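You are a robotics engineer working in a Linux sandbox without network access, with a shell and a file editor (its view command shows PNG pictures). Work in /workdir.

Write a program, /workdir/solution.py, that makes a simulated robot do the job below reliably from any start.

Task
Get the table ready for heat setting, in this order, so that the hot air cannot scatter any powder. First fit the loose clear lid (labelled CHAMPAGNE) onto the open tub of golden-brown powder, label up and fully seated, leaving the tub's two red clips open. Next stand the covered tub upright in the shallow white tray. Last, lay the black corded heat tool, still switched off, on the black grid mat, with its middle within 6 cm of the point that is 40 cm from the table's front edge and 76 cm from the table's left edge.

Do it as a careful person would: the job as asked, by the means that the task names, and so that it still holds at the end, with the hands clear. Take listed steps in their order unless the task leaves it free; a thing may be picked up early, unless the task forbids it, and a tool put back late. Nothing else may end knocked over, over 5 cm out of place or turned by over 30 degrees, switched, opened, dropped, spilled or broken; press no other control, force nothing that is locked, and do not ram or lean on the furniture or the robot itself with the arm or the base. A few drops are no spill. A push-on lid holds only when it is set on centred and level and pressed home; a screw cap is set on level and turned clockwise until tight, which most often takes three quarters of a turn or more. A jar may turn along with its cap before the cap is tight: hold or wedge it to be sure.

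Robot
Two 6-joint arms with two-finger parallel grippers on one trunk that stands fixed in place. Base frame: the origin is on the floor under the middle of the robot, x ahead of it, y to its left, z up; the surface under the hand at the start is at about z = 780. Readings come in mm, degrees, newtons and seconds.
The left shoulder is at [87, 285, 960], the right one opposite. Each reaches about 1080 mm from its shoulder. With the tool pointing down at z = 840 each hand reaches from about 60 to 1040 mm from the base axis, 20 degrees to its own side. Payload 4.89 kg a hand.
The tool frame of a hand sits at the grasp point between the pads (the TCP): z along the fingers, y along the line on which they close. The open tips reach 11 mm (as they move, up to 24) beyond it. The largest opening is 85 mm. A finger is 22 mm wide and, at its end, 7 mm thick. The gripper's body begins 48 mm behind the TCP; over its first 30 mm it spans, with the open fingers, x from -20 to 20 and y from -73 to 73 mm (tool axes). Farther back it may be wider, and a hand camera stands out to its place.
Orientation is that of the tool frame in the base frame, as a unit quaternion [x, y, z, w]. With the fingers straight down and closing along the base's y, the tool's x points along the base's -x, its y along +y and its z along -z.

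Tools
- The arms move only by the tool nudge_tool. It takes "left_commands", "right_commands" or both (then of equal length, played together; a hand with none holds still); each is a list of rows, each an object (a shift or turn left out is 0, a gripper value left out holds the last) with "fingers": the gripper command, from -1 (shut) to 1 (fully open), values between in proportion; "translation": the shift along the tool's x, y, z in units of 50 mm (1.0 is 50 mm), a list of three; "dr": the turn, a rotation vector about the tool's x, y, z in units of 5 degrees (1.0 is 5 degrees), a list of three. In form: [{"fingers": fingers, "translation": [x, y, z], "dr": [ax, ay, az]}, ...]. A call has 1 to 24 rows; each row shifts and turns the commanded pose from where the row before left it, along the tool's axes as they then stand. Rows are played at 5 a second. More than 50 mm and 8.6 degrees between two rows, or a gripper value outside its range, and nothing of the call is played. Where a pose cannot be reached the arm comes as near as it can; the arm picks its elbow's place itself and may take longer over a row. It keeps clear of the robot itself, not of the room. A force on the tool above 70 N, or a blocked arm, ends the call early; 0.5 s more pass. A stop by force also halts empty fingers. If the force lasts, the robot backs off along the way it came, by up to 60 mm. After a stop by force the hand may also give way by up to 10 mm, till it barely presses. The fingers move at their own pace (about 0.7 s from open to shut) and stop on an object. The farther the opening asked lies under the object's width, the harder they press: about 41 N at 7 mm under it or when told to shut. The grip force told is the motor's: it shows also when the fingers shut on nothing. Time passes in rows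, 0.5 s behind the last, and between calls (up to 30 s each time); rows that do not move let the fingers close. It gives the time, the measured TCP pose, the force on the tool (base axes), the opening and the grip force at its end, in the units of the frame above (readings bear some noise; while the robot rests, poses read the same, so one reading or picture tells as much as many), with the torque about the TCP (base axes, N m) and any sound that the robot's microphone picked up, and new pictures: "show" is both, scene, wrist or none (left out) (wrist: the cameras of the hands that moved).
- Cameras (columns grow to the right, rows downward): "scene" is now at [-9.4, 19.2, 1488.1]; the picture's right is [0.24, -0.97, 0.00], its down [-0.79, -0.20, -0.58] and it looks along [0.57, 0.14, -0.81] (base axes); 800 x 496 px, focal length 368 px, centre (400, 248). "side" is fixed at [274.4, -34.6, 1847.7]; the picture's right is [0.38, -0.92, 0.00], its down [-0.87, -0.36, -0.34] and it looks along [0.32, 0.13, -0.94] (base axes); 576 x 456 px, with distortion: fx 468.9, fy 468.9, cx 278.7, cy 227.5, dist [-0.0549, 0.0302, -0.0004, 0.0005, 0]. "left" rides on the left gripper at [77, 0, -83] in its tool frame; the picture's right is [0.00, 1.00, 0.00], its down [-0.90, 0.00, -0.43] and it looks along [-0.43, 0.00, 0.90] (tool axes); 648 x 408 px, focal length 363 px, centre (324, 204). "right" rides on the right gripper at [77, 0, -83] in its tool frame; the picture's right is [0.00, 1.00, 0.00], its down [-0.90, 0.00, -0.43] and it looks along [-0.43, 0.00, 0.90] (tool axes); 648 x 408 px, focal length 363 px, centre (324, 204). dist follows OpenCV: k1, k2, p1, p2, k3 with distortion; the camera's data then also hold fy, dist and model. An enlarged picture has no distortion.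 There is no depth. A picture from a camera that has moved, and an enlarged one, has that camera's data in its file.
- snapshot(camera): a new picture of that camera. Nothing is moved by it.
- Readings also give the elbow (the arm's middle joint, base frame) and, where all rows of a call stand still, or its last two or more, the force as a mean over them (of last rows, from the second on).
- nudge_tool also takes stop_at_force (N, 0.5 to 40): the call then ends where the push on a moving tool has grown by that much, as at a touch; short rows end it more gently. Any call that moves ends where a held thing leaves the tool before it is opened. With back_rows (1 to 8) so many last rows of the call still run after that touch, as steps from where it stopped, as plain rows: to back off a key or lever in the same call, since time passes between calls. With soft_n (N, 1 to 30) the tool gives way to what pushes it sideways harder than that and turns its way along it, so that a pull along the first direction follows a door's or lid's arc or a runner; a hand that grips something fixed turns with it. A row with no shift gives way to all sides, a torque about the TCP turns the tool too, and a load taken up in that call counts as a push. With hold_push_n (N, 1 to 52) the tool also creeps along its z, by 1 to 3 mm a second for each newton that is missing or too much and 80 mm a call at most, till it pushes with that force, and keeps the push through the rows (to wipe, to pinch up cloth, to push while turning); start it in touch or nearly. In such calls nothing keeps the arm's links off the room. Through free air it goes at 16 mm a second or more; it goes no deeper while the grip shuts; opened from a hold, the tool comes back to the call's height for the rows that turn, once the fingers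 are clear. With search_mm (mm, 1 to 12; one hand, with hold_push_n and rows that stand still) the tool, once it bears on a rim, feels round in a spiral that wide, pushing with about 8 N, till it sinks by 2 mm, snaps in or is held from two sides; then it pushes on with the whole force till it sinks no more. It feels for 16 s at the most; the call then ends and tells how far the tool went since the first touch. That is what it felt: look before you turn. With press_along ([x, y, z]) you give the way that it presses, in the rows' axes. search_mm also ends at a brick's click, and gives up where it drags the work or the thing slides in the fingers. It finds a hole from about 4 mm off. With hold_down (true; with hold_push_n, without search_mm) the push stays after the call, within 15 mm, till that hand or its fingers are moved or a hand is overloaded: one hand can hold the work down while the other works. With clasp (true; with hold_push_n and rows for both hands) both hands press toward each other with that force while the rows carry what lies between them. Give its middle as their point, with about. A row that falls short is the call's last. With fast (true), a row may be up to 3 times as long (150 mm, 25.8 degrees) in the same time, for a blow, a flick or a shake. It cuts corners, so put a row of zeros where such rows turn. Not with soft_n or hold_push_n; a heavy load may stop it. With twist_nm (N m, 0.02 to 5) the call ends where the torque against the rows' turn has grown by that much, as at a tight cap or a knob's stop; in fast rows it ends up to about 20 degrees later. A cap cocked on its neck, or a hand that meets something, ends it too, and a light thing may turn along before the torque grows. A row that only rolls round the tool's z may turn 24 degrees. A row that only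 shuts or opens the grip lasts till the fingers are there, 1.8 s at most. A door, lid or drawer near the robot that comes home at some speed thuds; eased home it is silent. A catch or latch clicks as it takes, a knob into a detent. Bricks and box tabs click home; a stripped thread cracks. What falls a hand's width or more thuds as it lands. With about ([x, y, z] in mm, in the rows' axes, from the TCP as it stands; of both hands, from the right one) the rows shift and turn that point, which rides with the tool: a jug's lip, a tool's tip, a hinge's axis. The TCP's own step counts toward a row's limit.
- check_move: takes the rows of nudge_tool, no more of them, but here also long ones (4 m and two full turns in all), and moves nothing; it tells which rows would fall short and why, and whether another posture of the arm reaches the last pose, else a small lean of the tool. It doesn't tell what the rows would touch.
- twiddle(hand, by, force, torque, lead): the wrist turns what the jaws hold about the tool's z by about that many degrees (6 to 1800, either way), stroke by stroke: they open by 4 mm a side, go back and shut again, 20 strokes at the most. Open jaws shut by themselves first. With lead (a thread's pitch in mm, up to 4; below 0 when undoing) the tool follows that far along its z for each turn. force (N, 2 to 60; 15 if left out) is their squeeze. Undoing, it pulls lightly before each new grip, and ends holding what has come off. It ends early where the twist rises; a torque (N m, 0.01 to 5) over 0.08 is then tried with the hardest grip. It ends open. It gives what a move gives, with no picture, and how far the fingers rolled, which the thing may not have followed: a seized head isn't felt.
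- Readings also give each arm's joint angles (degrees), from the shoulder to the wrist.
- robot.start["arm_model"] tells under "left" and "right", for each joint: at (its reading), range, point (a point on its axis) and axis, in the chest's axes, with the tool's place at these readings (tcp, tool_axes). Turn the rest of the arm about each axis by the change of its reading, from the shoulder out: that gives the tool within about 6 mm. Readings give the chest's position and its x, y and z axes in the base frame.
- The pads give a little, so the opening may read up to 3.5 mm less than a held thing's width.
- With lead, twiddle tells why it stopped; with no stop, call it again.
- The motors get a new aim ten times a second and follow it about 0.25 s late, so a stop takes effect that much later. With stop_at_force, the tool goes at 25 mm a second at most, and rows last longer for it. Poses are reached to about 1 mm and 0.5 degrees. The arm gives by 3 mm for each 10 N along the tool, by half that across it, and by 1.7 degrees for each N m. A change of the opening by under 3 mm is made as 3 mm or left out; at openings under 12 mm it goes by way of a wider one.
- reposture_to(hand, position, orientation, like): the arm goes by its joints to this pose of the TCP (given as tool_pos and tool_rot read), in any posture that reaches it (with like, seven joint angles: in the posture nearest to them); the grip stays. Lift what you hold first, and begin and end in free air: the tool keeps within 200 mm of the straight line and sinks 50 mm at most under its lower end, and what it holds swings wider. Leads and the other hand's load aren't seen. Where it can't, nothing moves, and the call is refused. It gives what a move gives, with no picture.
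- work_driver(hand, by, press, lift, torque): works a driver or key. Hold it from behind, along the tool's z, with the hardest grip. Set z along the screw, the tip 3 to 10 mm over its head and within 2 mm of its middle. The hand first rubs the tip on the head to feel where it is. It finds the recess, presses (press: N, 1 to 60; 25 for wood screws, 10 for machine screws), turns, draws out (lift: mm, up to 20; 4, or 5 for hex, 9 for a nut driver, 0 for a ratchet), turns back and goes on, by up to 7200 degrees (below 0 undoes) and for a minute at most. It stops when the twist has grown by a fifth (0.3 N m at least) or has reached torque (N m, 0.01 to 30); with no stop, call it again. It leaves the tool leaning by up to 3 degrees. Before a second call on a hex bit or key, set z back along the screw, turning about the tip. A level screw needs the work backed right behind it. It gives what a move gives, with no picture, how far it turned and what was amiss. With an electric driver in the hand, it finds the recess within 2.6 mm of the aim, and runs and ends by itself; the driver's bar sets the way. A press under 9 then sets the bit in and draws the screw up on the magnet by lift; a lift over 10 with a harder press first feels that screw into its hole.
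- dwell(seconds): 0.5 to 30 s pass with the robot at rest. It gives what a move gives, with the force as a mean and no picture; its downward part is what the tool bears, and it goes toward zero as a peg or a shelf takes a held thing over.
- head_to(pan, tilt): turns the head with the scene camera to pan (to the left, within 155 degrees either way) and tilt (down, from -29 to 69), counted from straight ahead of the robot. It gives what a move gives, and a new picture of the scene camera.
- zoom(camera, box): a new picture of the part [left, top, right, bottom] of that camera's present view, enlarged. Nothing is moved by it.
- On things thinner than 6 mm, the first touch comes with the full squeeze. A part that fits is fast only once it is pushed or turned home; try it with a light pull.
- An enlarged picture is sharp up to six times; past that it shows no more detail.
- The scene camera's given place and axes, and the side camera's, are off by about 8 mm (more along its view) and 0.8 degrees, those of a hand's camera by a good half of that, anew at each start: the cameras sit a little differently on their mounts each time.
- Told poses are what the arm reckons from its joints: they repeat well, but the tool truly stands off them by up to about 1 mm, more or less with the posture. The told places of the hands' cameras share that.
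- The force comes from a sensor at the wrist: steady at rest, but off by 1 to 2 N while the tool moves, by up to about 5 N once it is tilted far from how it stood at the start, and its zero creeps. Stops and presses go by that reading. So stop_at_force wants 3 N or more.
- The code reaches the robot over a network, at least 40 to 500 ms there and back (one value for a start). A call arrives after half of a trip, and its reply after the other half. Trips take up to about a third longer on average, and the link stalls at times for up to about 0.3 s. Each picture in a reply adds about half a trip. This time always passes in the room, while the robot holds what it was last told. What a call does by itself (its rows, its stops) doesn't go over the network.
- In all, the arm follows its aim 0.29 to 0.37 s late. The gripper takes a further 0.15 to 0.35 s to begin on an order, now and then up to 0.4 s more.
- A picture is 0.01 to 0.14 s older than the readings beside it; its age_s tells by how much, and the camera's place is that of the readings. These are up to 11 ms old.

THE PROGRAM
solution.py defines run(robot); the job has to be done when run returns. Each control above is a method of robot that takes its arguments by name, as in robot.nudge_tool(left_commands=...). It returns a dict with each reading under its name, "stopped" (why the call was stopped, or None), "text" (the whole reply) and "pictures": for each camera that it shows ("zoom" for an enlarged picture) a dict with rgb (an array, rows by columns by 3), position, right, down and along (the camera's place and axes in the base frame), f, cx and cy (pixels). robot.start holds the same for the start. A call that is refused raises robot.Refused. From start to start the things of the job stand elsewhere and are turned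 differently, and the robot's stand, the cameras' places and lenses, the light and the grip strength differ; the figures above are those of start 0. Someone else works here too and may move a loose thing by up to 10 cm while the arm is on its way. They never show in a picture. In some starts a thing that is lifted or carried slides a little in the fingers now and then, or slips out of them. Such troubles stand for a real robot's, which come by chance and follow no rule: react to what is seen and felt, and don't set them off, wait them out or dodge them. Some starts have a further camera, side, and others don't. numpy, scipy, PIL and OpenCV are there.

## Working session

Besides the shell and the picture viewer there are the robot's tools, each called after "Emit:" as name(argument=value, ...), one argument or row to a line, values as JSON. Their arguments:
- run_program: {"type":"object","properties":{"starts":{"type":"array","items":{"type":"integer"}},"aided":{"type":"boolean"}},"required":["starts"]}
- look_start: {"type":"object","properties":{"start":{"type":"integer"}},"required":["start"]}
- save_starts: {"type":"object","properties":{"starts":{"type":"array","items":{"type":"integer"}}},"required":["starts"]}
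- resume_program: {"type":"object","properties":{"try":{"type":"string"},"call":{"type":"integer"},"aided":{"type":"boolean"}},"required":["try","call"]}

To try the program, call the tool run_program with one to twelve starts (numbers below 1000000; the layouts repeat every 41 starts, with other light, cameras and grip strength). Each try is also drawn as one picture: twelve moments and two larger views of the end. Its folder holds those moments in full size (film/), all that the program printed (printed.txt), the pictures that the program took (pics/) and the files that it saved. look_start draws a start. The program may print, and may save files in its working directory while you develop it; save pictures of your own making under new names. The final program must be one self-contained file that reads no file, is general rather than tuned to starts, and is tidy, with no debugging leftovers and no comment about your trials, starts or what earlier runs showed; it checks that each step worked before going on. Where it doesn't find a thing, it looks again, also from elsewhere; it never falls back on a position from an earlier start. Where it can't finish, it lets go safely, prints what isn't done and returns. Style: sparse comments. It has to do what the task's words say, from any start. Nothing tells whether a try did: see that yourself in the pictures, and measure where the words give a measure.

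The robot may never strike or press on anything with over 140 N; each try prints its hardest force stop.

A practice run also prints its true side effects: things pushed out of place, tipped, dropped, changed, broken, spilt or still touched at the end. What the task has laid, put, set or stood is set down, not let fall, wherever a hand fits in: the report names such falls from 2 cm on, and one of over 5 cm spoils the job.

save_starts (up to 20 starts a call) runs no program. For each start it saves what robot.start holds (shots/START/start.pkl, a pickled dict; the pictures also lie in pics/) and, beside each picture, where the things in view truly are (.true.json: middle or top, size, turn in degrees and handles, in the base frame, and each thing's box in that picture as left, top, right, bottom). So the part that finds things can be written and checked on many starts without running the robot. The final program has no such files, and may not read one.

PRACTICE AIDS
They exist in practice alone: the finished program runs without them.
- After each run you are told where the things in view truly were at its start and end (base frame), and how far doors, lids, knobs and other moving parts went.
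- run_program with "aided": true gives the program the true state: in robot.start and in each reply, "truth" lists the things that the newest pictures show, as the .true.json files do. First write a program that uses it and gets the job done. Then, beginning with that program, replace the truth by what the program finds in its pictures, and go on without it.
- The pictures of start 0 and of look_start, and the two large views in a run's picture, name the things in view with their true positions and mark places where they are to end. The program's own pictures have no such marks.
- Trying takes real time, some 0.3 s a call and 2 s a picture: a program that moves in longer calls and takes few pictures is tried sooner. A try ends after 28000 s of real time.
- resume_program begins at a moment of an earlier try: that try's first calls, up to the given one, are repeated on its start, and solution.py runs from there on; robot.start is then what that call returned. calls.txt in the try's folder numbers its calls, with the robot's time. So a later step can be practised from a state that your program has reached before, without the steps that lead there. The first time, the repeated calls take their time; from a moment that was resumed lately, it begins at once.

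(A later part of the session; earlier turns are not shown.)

```bash
cd /workdir && cat build.py && cat src/a_see.py
```

```text
import sys,re
s=''.join(open(f'/workdir/src/{n}.py').read() for n in ('a_see','b_arm','c_job'))
if 'final' in sys.argv:
    s=re.sub(r'^ *note\(.*\n','',s,flags=re.M)
else: s+=open('/workdir/src/z_dev.py').read()
open('/workdir/solution.py','w').write(s); compile(s,'solution.py','exec'); print(len(s.splitlines()),'lines')
"""Lid onto the powder tub, tub into the tray, heat tool onto the mat. Units: mm, degrees, N."""
from collections import namedtuple
from contextlib import suppress
from itertools import product

import cv2
import numpy as np
from scipy.spatial.transform import Rotation

TABLE_Z = 780.0
MAT_Z = 786.0
UP = np.array([0.0, 0.0, 1.0])
SIGNS = (1, -1)
QUADRANTS = list(product(SIGNS, SIGNS))

# yaw is the direction of a thing's long axis (of the heat tool: towards its cord).
Sighting = namedtuple('Sighting', 'at yaw score lean roll', defaults=(0.0, 0.0))


class Setback(Exception):
    """A step went wrong and may be tried again."""


class DeadEnd(Exception):
    """Trying again would not help."""


def wrap(angle, period=360):
    return (angle + period / 2) % period - period / 2


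def turned(yaw, lean=0.0, roll=0.0):
    """A rotation matrix; a positive lean raises the end that yaw points to."""
    return Rotation.from_euler('ZYX', np.transpose([yaw, -lean, roll]), degrees=True).as_matrix()


def heading(vector):
    return np.degrees(np.arctan2(vector[1], vector[0]))


def apart(a, b):
    return np.hypot(a[0] - b[0], a[1] - b[1])


def at_height(point, z):
    return np.array([point[0], point[1], z], float)


def ramp(x, low, high):
    return np.clip((x - low) / (high - low), 0, 1)


# ---------------------------------------------------------------- finding things by their colours

# A cue: in the plane at height z, a colour map is higher in one box than in another box (or than
# a number) by about `scale`. Boxes are (u, v, length, width) in the thing's own frame. The more
# easily glare or the background spoils a cue, the higher its floor.
Cue = namedtuple('Cue', 'colour z box against scale floor', defaults=(0.0,))
Model = namedtuple('Model', 'name z radius yaws least cues')
HALF_TURN, FULL_TURN = np.arange(0, 180, 7.5), np.arange(0, 360, 7.5)


def on_four_sides(colour, z, frame, against, scale, floor):
    """A cue for each side of a frame, given as (half length, half width, thickness)."""
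    def sides(a, b, t):
        return [(s * a, 0, t, 1.5 * b) for s in SIGNS] + [(0, s * b, 1.5 * a, t) for s in SIGNS]
    others = [against] * 4 if np.isscalar(against) else sides(*against)
    return [Cue(colour, z, box, other, scale, floor) for box, other in zip(sides(*frame), others)]


def table_edge(boxes, outward, floor):
    """Along an edge the table is lighter than the wooden floor beside it."""
    cues = []
    for box in boxes:
        beside = tuple(np.add(box, (*outward, 0, 0)))
        cues += [Cue('light', TABLE_Z, box, beside, 0.25, floor), Cue('brown', TABLE_Z, box, 0.5, 0.3, floor),
                 Cue('brown', TABLE_Z, beside, 0.7, 0.2, floor)]
    return cues


OPEN_CLIPS = [*[Cue('red', 822, (s * 13, t * 52, 26, 16), (s * 45, t * 52, 20, 16), 0.4, 0.01) for s, t in QUADRANTS],
              *[Cue('red', 822, (0, s * 52, 52, 16), (0, s * 20, 70, 24), 0.3, 0.02) for s in SIGNS],
              *[Cue('grey', 818, (s * 53, 0, 8, 40), 0, 0.5, 0.3) for s in SIGNS]]
TUB = Model('tub', 820, 80, HALF_TURN, 0.65, OPEN_CLIPS + [
    Cue('brown', 812, (s * 19, t * 12, 36, 24), 0.5, 0.3, 0.02) for s, t in QUADRANTS])
COVERED_TUB = Model('tub', 820, 80, HALF_TURN, 0.45, OPEN_CLIPS + [
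    Cue('brown', 812, (s * 21, t * 13, 40, 26), 0, 0.6, 0.1) for s, t in QUADRANTS])
LID = Model('lid', 790, 85, HALF_TURN, 0.55, [
    *on_four_sides('grey', 790, (52, 35, 9), (66, 49, 10), 0.4, 0.02),
    *on_four_sides('light', 790, (65, 48, 10), (52, 35, 6), 0.2, 0.1),
    *on_four_sides('pale', 790, (52, 35, 12), 0, 1.0, 0.02),
    *[Cue('brown', 790, (0, s * 21, 70, 10), 0, 0.5, 0.3) for s in SIGNS],
    Cue('white', 790, (0, 0, 64, 24), 0, 0.3)])
LID_LABEL = Model('lid', 800, 85, HALF_TURN, 0.5, [
    *[Cue('white', 800, (s * 16, 0, 32, 14), (s * 16, t * 17, 32, 12), 0.6, 0.05) for s, t in QUADRANTS],
    *[Cue('white', 800, (s * 22, 0, 16, 14), (s * 44, 0, 12, 14), 0.6, 0.2) for s in SIGNS],
    *on_four_sides('grey', 800, (52, 35, 14), 0, 0.5, 0.1),
    *on_four_sides('pale', 800, (52, 35, 14), 0, 0.5, 0.1)])
TRAY_RIM = Model('tray', 795, 140, HALF_TURN, 0.4, on_four_sides('white', 801, (84, 60, 20), (104, 80, 20), 0.8, 0.05))
TRAY = TRAY_RIM._replace(least=0.72, cues=TRAY_RIM.cues + [
    *[Cue('white', 790, (s * 45, t * 33, 80, 56), 0, 0.8) for s, t in QUADRANTS],
    Cue('light', 785, (0, 0, 120, 80), (0, 0, 176, 128), 0.05, 0.3)])
HEAT_TOOL = Model('heat tool', 810, 150, FULL_TURN, 0.6, [
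    *[Cue('dark', 810, (u, 0, 36, 32), 0, 0.8) for u in (-68, 38, 80)],
    *[Cue('teal', 820, (-41, 0, 16, 36), (u, 0, 20, 30), 0.3) for u in (-66, -20)],
    Cue('teal', 810, (114, 0, 22, 16), (70, 0, 50, 30), 0.2, 0.05),
    Cue('copper', 810, (-116, 0, 22, 20), (-70, 0, 30, 30), 0.3, 0.05),
    *[Cue('dark', 810, (20, s * 13, 150, 16), (20, s * 32, 150, 16), 0.8, 0.25) for s in SIGNS]])
HEAT_TOOL_MIDDLE = HEAT_TOOL._replace(cues=[cue for cue in HEAT_TOOL.cues if abs(cue.box[0]) < 75])
TABLE_CORNER = Model("table's corner", TABLE_Z, 170, [0], 0.6,
                     table_edge([(9, v, 16, 50) for v in (-27, -80, -130)], (-18, 0), 0.02)
                     + table_edge([(u, -9, 50, 16) for u in (27, 80, 130)], (0, 18), 0.02))
TABLE_FRONT = Model("table's front edge", TABLE_Z, 170, [0], 0.75,
                    table_edge([(9, v, 16, 60) for v in (-120, -60, 0, 60, 120)], (-18, 0), 0.1))


def camera_matrix(picture):
    """The 3 x 4 matrix from the base frame to pixels."""
    axes = np.array([picture['right'], picture['down'], picture['along']], float)
    lens = np.array([[picture['f'], 0, picture['cx'] - 0.5], [0, picture['f'], picture['cy'] - 0.5], [0, 0, 1]])
    return lens @ np.c_[axes, -axes @ np.asarray(picture['position'], float)]


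def box_around(picture, place, half_width):
    """The part of a picture that shows so many mm on both sides of a place."""
    u, v, depth = camera_matrix(picture) @ (*place, 1)
    size = np.array(picture['rgb'].shape[1::-1])
    half = np.minimum(half_width * picture['f'] / abs(depth) * np.array([1, 0.63]), size / 2)
    middle = np.clip((u / depth, v / depth), half, size - half)
    return [int(edge) for edge in (*(middle - half), *(middle + half))]


def colour_maps(picture):
    r, g, b = np.log(cv2.GaussianBlur(picture['rgb'].astype(np.float32), (0, 0), 0.7) + 12).transpose(2, 0, 1)
    grey = ramp(r - b, 0.32, 0.08)
    return {'light': np.maximum(g - 4.3, 0), 'grey': grey, 'pale': ramp(g, 4.2, 4.7),
            'white': grey * ramp(g, 4.5, 4.9), 'dark': ramp(r - b, 0.4, 0.2) * ramp(g, 4.95, 4.55),
            'red': ramp(r - g, 0.14, 0.5), 'copper': ramp(r - b, 0.3, 0.7),
            'teal': ramp(g - r, 0.08, 0.26) * ramp(abs(g - b), 0.22, 0.1) * ramp(g, 5.2, 4.9),
            'brown': (1 - grey) * ramp(g, 3.6, 4.1) * ramp(r - g, 0.42, 0.3)}


def top_view(image, matrix, z, centre, grid, half):
    """The plane at height z seen from above; `grid` takes a step in columns and rows to mm."""
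    plane = np.array([[*grid[0], 0], [*grid[1], 0], [0, 0, z], [0, 0, 1]])
    plane[:2, 2] = centre[:2] - grid @ [half, half]
    return cv2.warpPerspective(image, matrix @ plane, (2 * half + 1,) * 2,
                               flags=cv2.INTER_LINEAR | cv2.WARP_INVERSE_MAP)


def best_at_yaw(model, maps, matrix, centre, radius, yaw, step, shun=()):
    reach, margin = int(radius / step), int(model.radius / step)
    grid = turned(yaw)[:2, :2] * step
    views = {(colour, z): top_view(maps[colour], matrix, z, centre, grid, reach + margin)
             for colour, z in {cue[:2] for cue in model.cues}}

    def mean(cue, box):
        if np.isscalar(box):
            return box
        u, v, length, width = np.array(box) / step
        column, row = margin + int(round(u)), margin + int(round(v))
        blurred = cv2.blur(views[cue[:2]], (int(length / 2) * 2 + 1, int(width / 2) * 2 + 1))
        return blurred[row:row + 2 * reach + 1, column:column + 2 * reach + 1]

    score = cv2.circle(np.zeros((2 * reach + 1,) * 2, np.float32), (reach, reach), reach, 1, -1)
    for place in shun:
        column, row = np.linalg.solve(grid, place[:2] - centre[:2]) + reach
        cv2.circle(score, (int(column), int(row)), int(60 / step), 0, -1)
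    for cue in model.cues:
        excess = np.maximum(mean(cue, cue.box) - mean(cue, cue.against), 0)
        score *= cue.floor + (1 - cue.floor) * np.tanh(excess / cue.scale)
    row, column = np.unravel_index(np.argmax(score), score.shape)
    place = centre[:2] + grid @ [column - reach, row - reach]
    return Sighting(at_height(place, model.z), yaw, float(score[row, column]) ** (1 / len(model.cues)))


def best_of(sightings):
    return max(sightings, key=lambda sighting: sighting.score)


def detect(model, picture, centre, radius, shun=()):
    """The best match within `radius` of `centre`, away from the places in `shun`."""
    view = model, colour_maps(picture), camera_matrix(picture)
    rough = best_of(best_at_yaw(*view, np.asarray(centre, float), radius, yaw, 3.0, shun) for yaw in model.yaws)
    return best_of(best_at_yaw(*view, rough.at, 10, rough.yaw + turn, 1.0) for turn in range(-9, 10))


# ---------------------------------------------------------------- measuring the lid and the rim

# A line: a rounded rectangle at a depth under the thing's top, brighter (1) or darker (-1) than
# its flanks. The lid has its gasket and a ridge, the tub its rim.
Line = namedtuple('Line', 'half_length half_width corner depth flank sign')
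LID_LINES = [Line(51.75, 35.4, 12.8, 0.6, 1.5, -1), Line(46.2, 29.5, 9.0, 4.15, 1.3, 1)]
RIM_LINES = [Line(49.5, 33.1, 11.0, 0.0, 1.3, 1)]


def line_points(line, count):
    """Points inside, on and outside a line, as an array of 3 by 4 * count by 3."""
    a, b, r = line[:3]
    arc = np.pi * r / 2
    s = (np.arange(count) + 0.5) / count * (a + b - 2 * r + arc)
    angle = np.clip((s - (b - r)) / r, 0, np.pi / 2)
    normal = np.c_[np.cos(angle), np.sin(angle)]
    core = np.c_[a - r - np.maximum(s - (b - r) - arc, 0), np.minimum(s, b - r)]
    rings = [np.concatenate([(core + (r + k * line.flank) * normal) * q for q in QUADRANTS]) for k in (-1, 0, 1)]
    return np.dstack([rings, np.full((3, 4 * count), -line.depth)])


def fit_lines(lines, picture, guess, shift, rise, turn, tilt=0.0, rounds=1):
    """The pose near a guess that lays the lines best on the picture; it rises along the line of sight."""
    image = cv2.GaussianBlur(np.log(picture['rgb'][..., 1:].astype(np.float32).mean(2) + 25), (0, 0), 0.7)
    matrix = camera_matrix(picture)
    signs = np.array([line.sign for line in lines])[:, None]
    sight = picture['position'] - guess.at
    moves = np.eye(6)
    moves[2, :3] = sight / sight[2]

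    def ranked(poses, count):
        points = np.stack([line_points(line, count) for line in lines]).astype(np.float32)
        q = (matrix[:, :3] @ turned(*poses[:, 3:].T)).astype(np.float32) @ points.reshape(-1, 3).T
        q += (poses[:, :3] @ matrix[:, :3].T + matrix[:, 3]).astype(np.float32)[..., None]
        seen = cv2.remap(image, q[:, 0] / q[:, 2], q[:, 1] / q[:, 2], cv2.INTER_LINEAR,
                         borderMode=cv2.BORDER_REPLICATE).reshape(-1, *points.shape[:3])
        scores = np.tanh(signs * (seen[:, :, 1] - (seen[:, :, 0] + seen[:, :, 2]) / 2) / 0.25).mean((1, 2))
        return poses[np.argsort(-scores)], float(scores.max())

    random = np.random.default_rng(0)
    spread = np.array([shift, shift, rise, turn, tilt, tilt], float)
    centre = np.array([*guess.at, guess.yaw, guess.lean, guess.roll])
    poses = np.concatenate([ranked(centre + spread * random.uniform(-1, 1, (20000, 6)) @ moves, 8)[0][:30 + 70 // rounds]
                            for _ in range(rounds)])
    jitter = np.minimum(spread, [1.2, 1.2, 2.0 + rise / 8, 1.5, 1 + tilt / 6, 1 + tilt / 6])
    for keep in (400, 200, 100, 50, 30, 20, 15, *[10] * 9):
        parents = poses[:keep]
        children = np.repeat(parents, 25, 0) + jitter * random.standard_normal((25 * len(parents), 6)) @ moves
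        poses, score = ranked(np.r_[parents, children], 40 if keep < 60 else 12)
        jitter = jitter * 0.8
    return Sighting(poses[0, :3], poses[0, 3], score, *poses[0, 4:])
```

```bash
cd /workdir && cat src/b_arm.py && cat src/z_dev.py
```

```text
# ---------------------------------------------------------------- the arms

CAMERA_MOUNT = np.array([77.0, 0.0, -83.0])
CAMERA_AXIS = np.array([-0.43, 0.0, 0.903])
OPEN = 85.0
CLEAR_Z = 880.0


def attitude(yaw, lean=0.0, roll=0.0):
    """Fingers down and closing across yaw; a positive lean swings the tips towards yaw."""
    return turned(yaw, lean, roll) @ np.diag([-1.0, 1.0, -1.0])


class Arm:
    def __init__(self, robot, side, last_seen):
        self.robot, self.side, self.last_seen, self.reply = robot, side, last_seen, robot.start
        self.sign = 1 if side == 'left' else -1
        self.base = np.array([60.0, 420.0 * self.sign, 960.0])
        self.rest = np.array([430.0, 780.0, 1110.0] if side == 'left' else [450.0, -600.0, 1100.0])
        self.asked = OPEN
        self.held = self.held_width = self.camera_error = None
        self.heard_snap = False

    def read(self, name):
        return np.array(self.reply[f'{self.side}_{name}'], float)

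    @property
    def at(self):
        return self.read('tool_pos')

    @property
    def rotation(self):
        return Rotation.from_quat(self.read('tool_rot')).as_matrix()

    @property
    def angles(self):
        yaw, pitch, roll = Rotation.from_matrix(self.rotation @ attitude(0)).as_euler('ZYX', degrees=True)
        return np.array([self.nearest_yaw(self.at, yaw, 360), -pitch, roll])

    def bearing(self, point):
        return heading(point - self.base)

    def nearest_yaw(self, point, yaw, period=180):
        """The equivalent of yaw that twists the wrist least."""
        return self.bearing(point) + wrap(yaw - self.bearing(point), period)

    def facing(self, thing):
        """The same pose of a two-ended thing, told from the end that suits the wrist."""
        yaw = self.nearest_yaw(thing.at, thing.yaw)
        sign = 1 if abs(wrap(yaw - thing.yaw)) < 90 else -1
        return thing._replace(yaw=yaw, lean=sign * thing.lean, roll=sign * thing.roll)

    def reaches(self, at, yaw=0.0, lean=0.0, spare=15.0):
        """From the arm's link lengths: 242 wrist to TCP, 134 sideways, 100 wrist link, 817 outstretched."""
        fingers = attitude(yaw, lean)[:, 2]
        wrist = at - 242 * fingers - self.base
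        span = np.hypot(*wrist[:2])
        if span < 280:
            return False
        plane = turned(heading(wrist) + self.sign * np.degrees(np.arcsin(134 / span)))[:, 0]
        tilt = np.arctan2(fingers @ plane, -fingers[2])
        stretch = np.hypot(np.sqrt(span ** 2 - 134 ** 2) - 100 * np.cos(tilt), wrist[2] - 100 * np.sin(tilt))
        return stretch < 817 - spare

    def play(self, rows, **options):
        """Plays the rows and keeps track of what is held; False if they were stopped."""
        for first in range(0, len(rows), 24):
            part = [dict(row, fingers=self.asked / 42.5 - 1) for row in rows[first:first + 24]]
            self.reply = self.robot.nudge_tool(**{f'{self.side}_commands': part}, **options)
            self.heard_snap |= 'snap' in self.reply['text']
            stopped = self.reply['stopped'] or ''
            if self.held:
                self.last_seen[self.held.name] = at_height(self.at, self.held.z)
                if 'left the tool' in stopped or self.read('opening') < self.held_width - 6:
                    name, self.held = self.held.name, None
                    raise Setback(f'the {name} slipped out of the hand')
            if stopped:
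                return False
        return True

    def rows_to(self, at, angles, step):
        start, shift = self.angles, at - self.at
        count = int(max(np.linalg.norm(shift) / step, np.abs(angles - start).sum() / min(7.5, step / 4 + 1))) + 1
        rows, rotation = [], self.rotation
        for k in range(1, count + 1):
            following = attitude(*(start + (angles - start) * k / count))
            turn = Rotation.from_matrix(rotation.T @ following).as_rotvec(degrees=True)
            rows.append({'translation': list(rotation.T @ shift / count / 50), 'dr': list(turn / 5)})
            rotation = following
        return rows

    def go(self, at, yaw=None, lean=0.0, roll=0.0, step=45.0, within=4.0):
        """A straight move through free air, corrected until the hand is there. No yaw: no turn."""
        angles = self.angles if yaw is None else np.array([yaw, lean, roll])
        for _ in range(3):
            if not self.play(self.rows_to(at, angles, step)):
                raise Setback(f'the {self.side} arm was stopped')
            if np.linalg.norm(self.at - at) < within:
                return
        if np.linalg.norm(self.at - at) > 4:
            raise Setback(f'the {self.side} arm fell short')

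    def to_height(self, z, step=45.0):
        self.go(at_height(self.at, z), step=step)

    def travel(self, at, *angles):
        """Goes there with an empty hand, clear of the things on the table."""
        if self.at[2] < CLEAR_Z - 5:
            self.to_height(CLEAR_Z)
        if at[2] < CLEAR_Z - 5:
            self.go(at_height(at, CLEAR_Z), *angles)
        self.go(at, *angles)

    def park(self):
        if apart(self.at, self.rest) > 10:
            self.travel(self.rest, self.bearing(self.rest))

    def feel(self, shift, force=4.0, step=3.0):
        """Shifts the hand slowly until it bears on something; True if it does."""
        count = int(np.linalg.norm(shift) / step) + 1
        return not self.play([{'translation': list(self.rotation.T @ shift / count / 50)}] * count, stop_at_force=force)

    def lower(self, z, force=4.0, step=3.0):
        return self.feel(UP * (z - self.at[2]), force, step)

    def grip(self, opening):
        self.held = None
        if opening != self.asked:
            self.asked = opening
            self.play([{}])

    def take(self, model, opening, least, most):
        self.grip(opening)
        if not least < self.read('opening') < most:
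            raise Setback(f'the fingers missed the {model.name}')
        self.held, self.held_width = model, self.read('opening')

    def let_go(self):
        self.grip(min(OPEN, float(self.read('opening')) + 24))
        if self.at[2] < CLEAR_Z - 5:
            self.to_height(CLEAR_Z, step=25)
        self.grip(OPEN)

    def load(self):
        self.reply = self.robot.dwell(seconds=1.5)
        return -self.read('ft_force')[2]

    def corrected(self, picture):
        error = 0 if self.camera_error is None else self.rotation @ self.camera_error
        return dict(picture, position=np.asarray(picture['position'], float) - error)

    def picture(self):
        return self.corrected(self.robot.snapshot(camera=self.side)['pictures'][self.side])

    def zoom(self, picture, place):
        return self.corrected(self.robot.zoom(camera=self.side, box=box_around(picture, place, 135))['pictures']['zoom'])

    def view_pose(self, point):
        """A pose that has the point in the middle of the hand camera's picture, or None."""
        yaw = self.bearing(point)
        for lean in (0, 10, 20, 30):
            at = point - attitude(yaw, lean) @ (CAMERA_MOUNT + 330 * CAMERA_AXIS)
            if self.reaches(at, yaw, lean):
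                return at, yaw, lean
        return None


# ==== development harness
import builtins as _b, traceback as _tb, time as _time
np.set_printoptions(precision=1, suppress=True, linewidth=200)
def _fmt(a):
    if isinstance(a, tuple) and hasattr(a, '_fields'): return '(' + ' '.join(_fmt(v) for v in a) + ')'
    if isinstance(a, list): return '[' + ', '.join(_fmt(v) for v in a) + ']'
    if isinstance(a, (float, np.floating)): return '%.2f' % a
    return str(a)
def note(*a):
    with open('log.txt', 'a') as f: _b.print('  #', *[_fmt(v) for v in a], file=f)
    if a[0] == 'SETBACK': _b.print(*a)
class _Proxy:
    def __init__(s, r): s._r, s.start, s.Refused, s.n = r, r.start, r.Refused, 0
    def __getattr__(s, name):
        def call(**k):
            r = getattr(s._r, name)(**k); s.n += 1
            side = 'right' if 'right_commands' in k else 'left'
            extra = [l[:110] for l in r['text'].split('\n') if not l.startswith(('left', 'right', 'time', 'chest', 'head', 'taken'))]
            line = f'{s.n} {name}'
            if name in ('nudge_tool', 'dwell'):
                line = f"{s.n} {side[0].upper()} t{r['time']} {r[side + '_tool_pos']} F{r[side + '_ft_force']} o{r[side + '_opening']} g{r[side + '_gripper_force']} {k.get('stop_at_force', '')} {extra or ''}"
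            else: line += f" {k}"
            with open('log.txt', 'a') as f:
                _b.print(line, file=f)
                for t in r.get('truth', []) if r.get('pictures') else []:
                    if t['name'] in ('champagne powder tub', 'champagne tub lid', 'heat tool', 'powder catch tray'): _b.print('      T', t['name'], t.get('centre'), t.get('yaw'), file=f)
            return r
        return call
_run = run
def run(robot):
    t0 = _time.time()
    try: _run(_Proxy(robot))
    except Exception: _b.print(_tb.format_exc()[-1500:])
    note('real time', _time.time() - t0)
```

```bash
cd /workdir && cat src/c_job.py
```

```text
# ---------------------------------------------------------------- the job

FROM_FRONT, FROM_LEFT = 400.0, 760.0
LID_HEIGHT, RIM_HEIGHT, COVERED_HEIGHT = 12.0, 42.0, 45.0
LID_GRIP = 5.0            # the TCP over the lid's top
TOOL_GRIP = 33.0          # the grip behind the heat tool's middle, clear of its switch
TOOL_GRIP_HEIGHT = 34.0
CORD_YAW = -75.0          # the socket is at the table's back right
CORD_CLEAR_Z = 1150.0     # from here the cord hangs over the small things instead of sweeping them


class Job:
    def __init__(self, robot):
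        self.robot = robot
        self.left, self.right = Arm(robot, 'left'), Arm(robot, 'right')
        self.last_seen = {}
        self.scene = self.corner = self.goal = self.midway = None

    def use(self, arm):
        (self.right if arm is self.left else self.left).park()
        return arm

    def release(self):
        """Sets down whatever is held and lifts the hands clear."""
        for arm in (self.left, self.right):
            if arm.held_width is not None:
                with suppress(Setback):
                    arm.lower(TABLE_Z + 10, step=5)
            arm.grip(min(OPEN, arm.read('opening') + 24))
            if arm.at[2] < 875:
                with suppress(Setback):
                    arm.to_height(880, step=25)
            arm.grip(OPEN)

    # ------------------------------------------------------------ looking

    def overview(self):
        self.left.park()
        self.right.park()
        self.scene = self.robot.head_to(pan=0, tilt=48)['pictures']['scene']

    def zoom_on(self, place):
        matrix = camera_matrix(self.scene)
        width = np.ptp(project(matrix, [place + (0, s * 300, 0) for s in SIGNS])[:, 0])
        half = np.array([width / 2, width * 0.315])
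        middle = np.clip(project(matrix, place), half, self.scene['rgb'].shape[1::-1] - half)
        box = [int(v) for v in (*(middle - half), *(middle + half))]
        return self.robot.zoom(camera='scene', box=box)['pictures']['zoom']

    def candidates(self, model):
        """Places on the table that look like the thing from the head, best first."""
        tried = []
        for _ in range(6):
            place = detect(model, self.scene, self.corner + (400, -900, 0), 800, shun=tried).at
            tried.append(place)
            if 0 < place[0] - self.corner[0] < 850 and 0 < self.corner[1] - place[1] < 1600:
                seen = detect(model, self.zoom_on(place), place, 60)
                note('candidate', model.name, place, seen)
                if seen.score > model.least - 0.1:
                    yield seen.at

    def guesses(self, model):
        if model.name in self.last_seen:
            yield self.last_seen[model.name]
        self.overview()
        yield from self.candidates(model)
        for k, v in enumerate(range(-450, -1600, -220)):
            for u in (130, 360, 590)[::(-1) ** k]:
                yield at_height(self.corner + (u, v, 0), model.z)

    def inspect(self, model, place):
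        """A close look with a hand camera at what lies around a place."""
        for _ in range(3):
            arms = [self.right, self.left] if model is HEAT_TOOL and place[1] < -100 else [self.left, self.right]
            arm = next((arm for arm in arms if arm.view_pose(place)), None)
            if arm is None:
                return None
            self.use(arm).travel(*arm.view_pose(place))
            picture = arm.picture()
            seen = detect(model, picture, place, 170)
            note('inspect', model.name, place, seen)
            if seen.score < model.least - 0.15:
                return None
            if apart(seen.at, place) < 40:
                return self.confirm(model, picture, seen)
            place = seen.at
        return None

    def confirm(self, model, picture, seen):
        if seen.score < model.least:
            return None
        if model is LID:
            fit = fit_lines(LID_LINES, picture, at_height(seen.at, TABLE_Z + LID_HEIGHT), seen.yaw, (8, 8, 6, 0))
            note('confirm', fit)
            return fit if fit.score > 0.25 else None
        return seen

    def find(self, model):
        for place in self.guesses(model):
            seen = self.inspect(model, place)
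            if seen:
                self.last_seen[model.name] = seen.at
                return seen
        raise Missing(f'the {model.name} was not found')

    def find_edge(self, model, places):
        arm = self.use(self.left)
        for place in np.array(places, float):
            arm.travel(place + (70, -130, 340), 90, -10)
            seen = detect(model, arm.picture(), place, 200)
            note('edge', seen)
            if seen.score > model.least:
                return seen.at
        raise Missing(f'the {model.name} was not found')

    def survey(self):
        """Measures the place for the heat tool from the table's edges and gets a first sight of the things."""
        self.corner = self.find_edge(TABLE_CORNER, [(x, y, TABLE_Z) for y in (950, 1100, 800) for x in (360, 260, 480)])
        self.overview()
        for model in (LID, TUB, TRAY, HEAT_TOOL):
            place = next(self.candidates(model), None)
            if place is not None:
                self.last_seen[model.name] = place
        front = self.find_edge(TABLE_FRONT, [self.corner - (0, d, 0) for d in (1050, 850, 550)])
        along = (front - self.corner) / apart(front, self.corner)
        self.goal = at_height(self.corner + FROM_LEFT * along + FROM_FRONT * np.cross(UP, along), MAT_Z)
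        self.midway = np.array([self.goal[0] - 10, 10, MAT_Z])
        note('goal', self.goal, self.corner, front)

    def measure_lid(self, at, yaw):
        """The lid's pose from straight above."""
        arm = self.use(self.left)
        arm.travel(at + UP * 60, arm.nearest_yaw(at, yaw))
        fit = fit_lines(LID_LINES, arm.picture(), at, arm.yaw, (8, 8, 7, 0))
        note('lid', fit)
        if fit.score < 0.45:
            raise Setback('the lid is not where it was')
        return fit

    def calibrate(self, lid):
        """Seen with the hand turned both ways, the lid shows how far the camera sits off its place."""
        arm, fits = self.use(self.left), []
        for side in SIGNS:
            arm.travel(lid.at + UP * 90, arm.bearing(lid.at) + side * 90)
            fits.append(fit_lines(LID_LINES, arm.picture(), lid.at, lid.yaw, (12, 8, 4, 0)))
        note('calibrate', fits)
        error = (fits[1].at - fits[0].at) / 2
        error[2] = (fits[0].at[2] + fits[1].at[2]) / 2 - TABLE_Z - LID_HEIGHT
        if min(fit.score for fit in fits) < 0.4 or np.hypot(*error[:2]) > 12:
            raise Setback('the lid is not where it was')
        arm.camera_error = arm.rotation.T @ error
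        return fits[1]._replace(at=fits[1].at - error)

    # ------------------------------------------------------------ the lid

    def take_by_lid(self, lid):
        arm = self.left
        lid = self.measure_lid(lid.at, lid.yaw)
        arm.go(lid.at + UP * 20, lid.yaw, 0, within=0.8)
        arm.lower(lid.at[2] + LID_GRIP)
        if arm.at[2] > lid.at[2] + LID_GRIP + 3:
            arm.camera_error = None
            raise Setback('a finger came down on the lid')
        arm.take(68, 74, 82)
        return lid

    def choose_pinch(self, tub):
        """The most upright grip on an end wall or a corner of the tub that an arm reaches."""
        spots = [((49, 0, 0), 0), ((44, 28, 0), 45), ((44, -28, 0), -45)]
        options = []
        for arm, lean, end, (spot, facing) in product((self.left, self.right), range(0, 46, 5), (0, 180), spots):
            wall = tub.at + rot_z(tub.yaw + end) @ spot
            yaw = arm.nearest_yaw(wall, tub.yaw + facing + 90)
            rotation = attitude(yaw, lean)
            at = at_height(wall - rotation @ (lean / 4, 0, 24), tub.at[2] - 9 - (rotation @ (11, 0, 24))[2])
            if arm.reaches(at, yaw, lean, 8) and arm.reaches(at + UP * 40, yaw, lean, 8):
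                options.append((lean + abs(facing) / 4 + 15 * (arm is self.right), arm, at, yaw, lean))
        if not options:
            raise Missing('the tub is out of reach')
        return min(options, key=lambda option: option[0])[1:]

    def fetch_tub(self, tub):
        """Brings the open tub nearer by its wall, level and just clear of the mat."""
        tub = tub._replace(at=at_height(tub.at, MAT_Z + RIM_HEIGHT))
        arm, at, yaw, lean = self.choose_pinch(tub)
        note('pinch', arm.side, at, yaw, lean)
        self.use(arm).grip(30)
        arm.travel(at + UP * 40, yaw, lean)
        seen = detect(TUB, arm.picture(), tub.at, 130)
        note('before pinch', seen)
        if apart(seen.at, tub.at) > 20:
            raise Setback('the tub is not where it was')
        if arm.lower(at[2]):
            raise Setback('a finger came down on the tub')
        arm.take(0, -2, 14)
        spot = self.goal if arm is self.left else self.midway
        try:
            arm.to_height(at[2] + 14, step=4)
            arm.go(at_height(spot + at - tub.at, at[2] + 14), step=15)
            arm.lower(at[2] - 1, step=2)
        finally:
            self.last_seen[TUB.name] = at_height(arm.at - at + tub.at, TUB.z)
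        self.release()

    def measure_rim(self, tub):
        arm = self.use(self.left)
        at = at_height(tub.at, MAT_Z + RIM_HEIGHT)
        arm.travel(at + UP * 36, arm.nearest_yaw(at, tub.yaw))
        rim = fit_lines(RIM_LINES, arm.picture(), at, arm.yaw, (9, 9, 8, 0))
        note('rim', rim)
        if rim.score < 0.35:
            raise Setback('the tub is not where it was')
        return rim

    def seat_lid(self, rim):
        """Presses the held lid onto the rim; False if it does not go home."""
        arm = self.left
        arm.go(rim.at + UP * 75, rim.yaw, step=25)
        picture = arm.picture()
        tub = detect(COVERED_TUB, picture, rim.at, 130)
        note('hover', tub)
        if apart(tub.at, rim.at) > 14:
            return False
        lid = fit_lines(LID_LINES, picture, arm.at - UP * 8, arm.yaw, (9, 9, 5, 12))
        note('held', lid, arm.at, arm.yaw)
        if abs(lid.pitch) > 2.5:
            arm.go(arm.at, lean=arm.lean + lid.pitch)
            picture = arm.picture()
        lid = fit_lines(LID_LINES, picture, lid.at, lid.yaw, (3, 3, 2, 0))
        note('held', lid)
        if lid.score < 0.35:
            return False
        twist = rim.yaw - lid.yaw
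        home = rim.at + UP * (COVERED_HEIGHT - RIM_HEIGHT) + rot_z(twist) @ (arm.at - lid.at)
        yaw, lean = arm.yaw + twist, arm.lean
        for u, v in [(0, 0), (1, 0), (-1, 0), (0, 1), (0, -1), *QUADRANTS]:
            arm.go(home + rot_z(yaw) @ (1.6 * u, 1.6 * v, 15), yaw, lean, step=20, within=0.5)
            arm.lower(home[2] + 2, force=5, step=1.5)
            note('touch', u, v, arm.at - home)
            if arm.at[2] < home[2] + 4.5:
                arm.lower(home[2] - 9, force=22, step=1)
                note('press', arm.at - home)
                arm.to_height(home[2], step=3)
                return True
            arm.to_height(home[2] + 15, step=5)
        return False

    def fit_lid(self):
        arm = self.left
        if arm.camera_error is None:
            self.calibrate(self.find(LID))
        tub = self.find(TUB)
        if not arm.reaches(tub.at + UP * 90, spare=25):
            self.fetch_tub(tub)
            tub = self.find(TUB)
            if not arm.reaches(tub.at + UP * 90, spare=25):
                raise Setback('the tub is still too far away')
        rim = self.measure_rim(tub)
        lid = self.take_by_lid(self.find(LID))
        try:
            arm.to_height(870, step=12)
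            seated = self.seat_lid(rim)
            if not seated:
                arm.to_height(880, step=12)
                arm.go(at_height(lid.at, 870), lid.yaw, 0, step=25)
        finally:
            self.last_seen[LID.name] = at_height(arm.at, LID.z)
        if not seated:
            raise Setback('the lid did not go onto the tub')
        self.release()

    # ------------------------------------------------------------ the tray

    def find_covered_tub(self):
        tub = self.find(COVERED_TUB)
        return tub._replace(at=at_height(tub.at, MAT_Z + COVERED_HEIGHT - 2))

    def stand_tub(self):
        arm = self.left
        tray = self.find(TRAY)
        lid = self.take_by_lid(self.find_covered_tub())
        top = TABLE_Z + COVERED_HEIGHT + LID_GRIP
        try:
            arm.to_height(top + 36, step=6)
            note('load', arm.load(), detect(COVERED_TUB, arm.picture(), arm.at, 40, rise=arm.at[2] - 836))
            arm.go(at_height(tray.at, top + 36), arm.nearest_yaw(tray.at, tray.yaw), step=20)
            note('tray', detect(TRAY, self.zoom_on(tray.at), tray.at, 140), tray)
            arm.lower(top - 6, step=2)
            note('floor', arm.at)
        finally:
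            self.last_seen[TUB.name] = at_height(arm.at, TUB.z)
        self.release()
        note('check', self.find_covered_tub(), self.find(TRAY))

    # ------------------------------------------------------------ the heat tool

    def carry_tool(self, tool):
        """Takes the heat tool to its place, or to where the other arm can take over."""
        grip = tool.at + rot_z(tool.yaw) @ (TOOL_GRIP, 0, 0)
        arm = self.use(self.left if self.left.reaches(grip + UP * 80, spare=40) else self.right)
        place = self.goal if arm is self.left else self.midway
        place = place + rot_z(CORD_YAW) @ (TOOL_GRIP, 0, 0)
        turn = wrap(CORD_YAW - tool.yaw)
        yaw = min((arm.nearest_yaw(grip, tool.yaw + end, 360) for end in (0, 180)),
                  key=lambda yaw: max(abs(yaw - arm.bearing(grip)), abs(yaw + turn - arm.bearing(place))))
        arm.grip(66)
        arm.travel(grip + UP * 70, yaw)
        seen = detect(HEAT_TOOL_MIDDLE, arm.picture(), tool.at, 30)
        note('above tool', seen, tool)
        surface = MAT_Z if tool.at[1] > self.goal[1] - 365 else TABLE_Z
        if arm.lower(surface + TOOL_GRIP_HEIGHT, step=5):
            raise Setback('a finger came down on the heat tool')
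        arm.take(33, 37, 50)
        try:
            arm.to_height(grip[2] + 55, step=12)
            above = at_height(place, CORD_CLEAR_Z)
            for point, angle in ((at_height(grip, CORD_CLEAR_Z), yaw), (above, yaw + turn)):
                while not arm.reaches(point, spare=30):
                    point = point + at_height(arm.base - point, 0) * 0.02
                arm.go(point, angle, step=25)
            arm.go(place + UP * (TOOL_GRIP_HEIGHT + 40), step=20)
            arm.lower(place[2] + TOOL_GRIP_HEIGHT - 10, force=8)
        finally:
            self.last_seen[HEAT_TOOL.name] = at_height(arm.at, HEAT_TOOL.z)
        self.release()

    def lay_tool(self):
        for _ in range(4):
            tool = self.find(HEAT_TOOL)
            if apart(tool.at, self.goal) < 30:
                return
            self.carry_tool(tool)
        raise Setback('the heat tool is not at its place')


def attempt(job, step, tries=6):
    for left in reversed(range(tries)):
        try:
            return step()
        except Setback as why:
            note('SETBACK', step.__name__, why)
            job.release()
            if not left:
                raise


def run(robot):
    job = Job(robot)
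    steps = [(job.survey, 'measuring the table'), (job.fit_lid, 'fitting the lid'),
             (job.stand_tub, 'standing the tub in the tray'), (job.lay_tool, 'laying the heat tool on the mat')]
    for done, (step, _) in enumerate(steps):
        try:
            attempt(job, step)
        except (Setback, Missing, robot.Refused) as why:
            job.release()
            print(f'Not done: {", ".join(name for _, name in steps[done:])} ({why}).')
            break
    else:
        print('Done.')
    with suppress(Setback):
        job.left.park()
        job.right.park()
```

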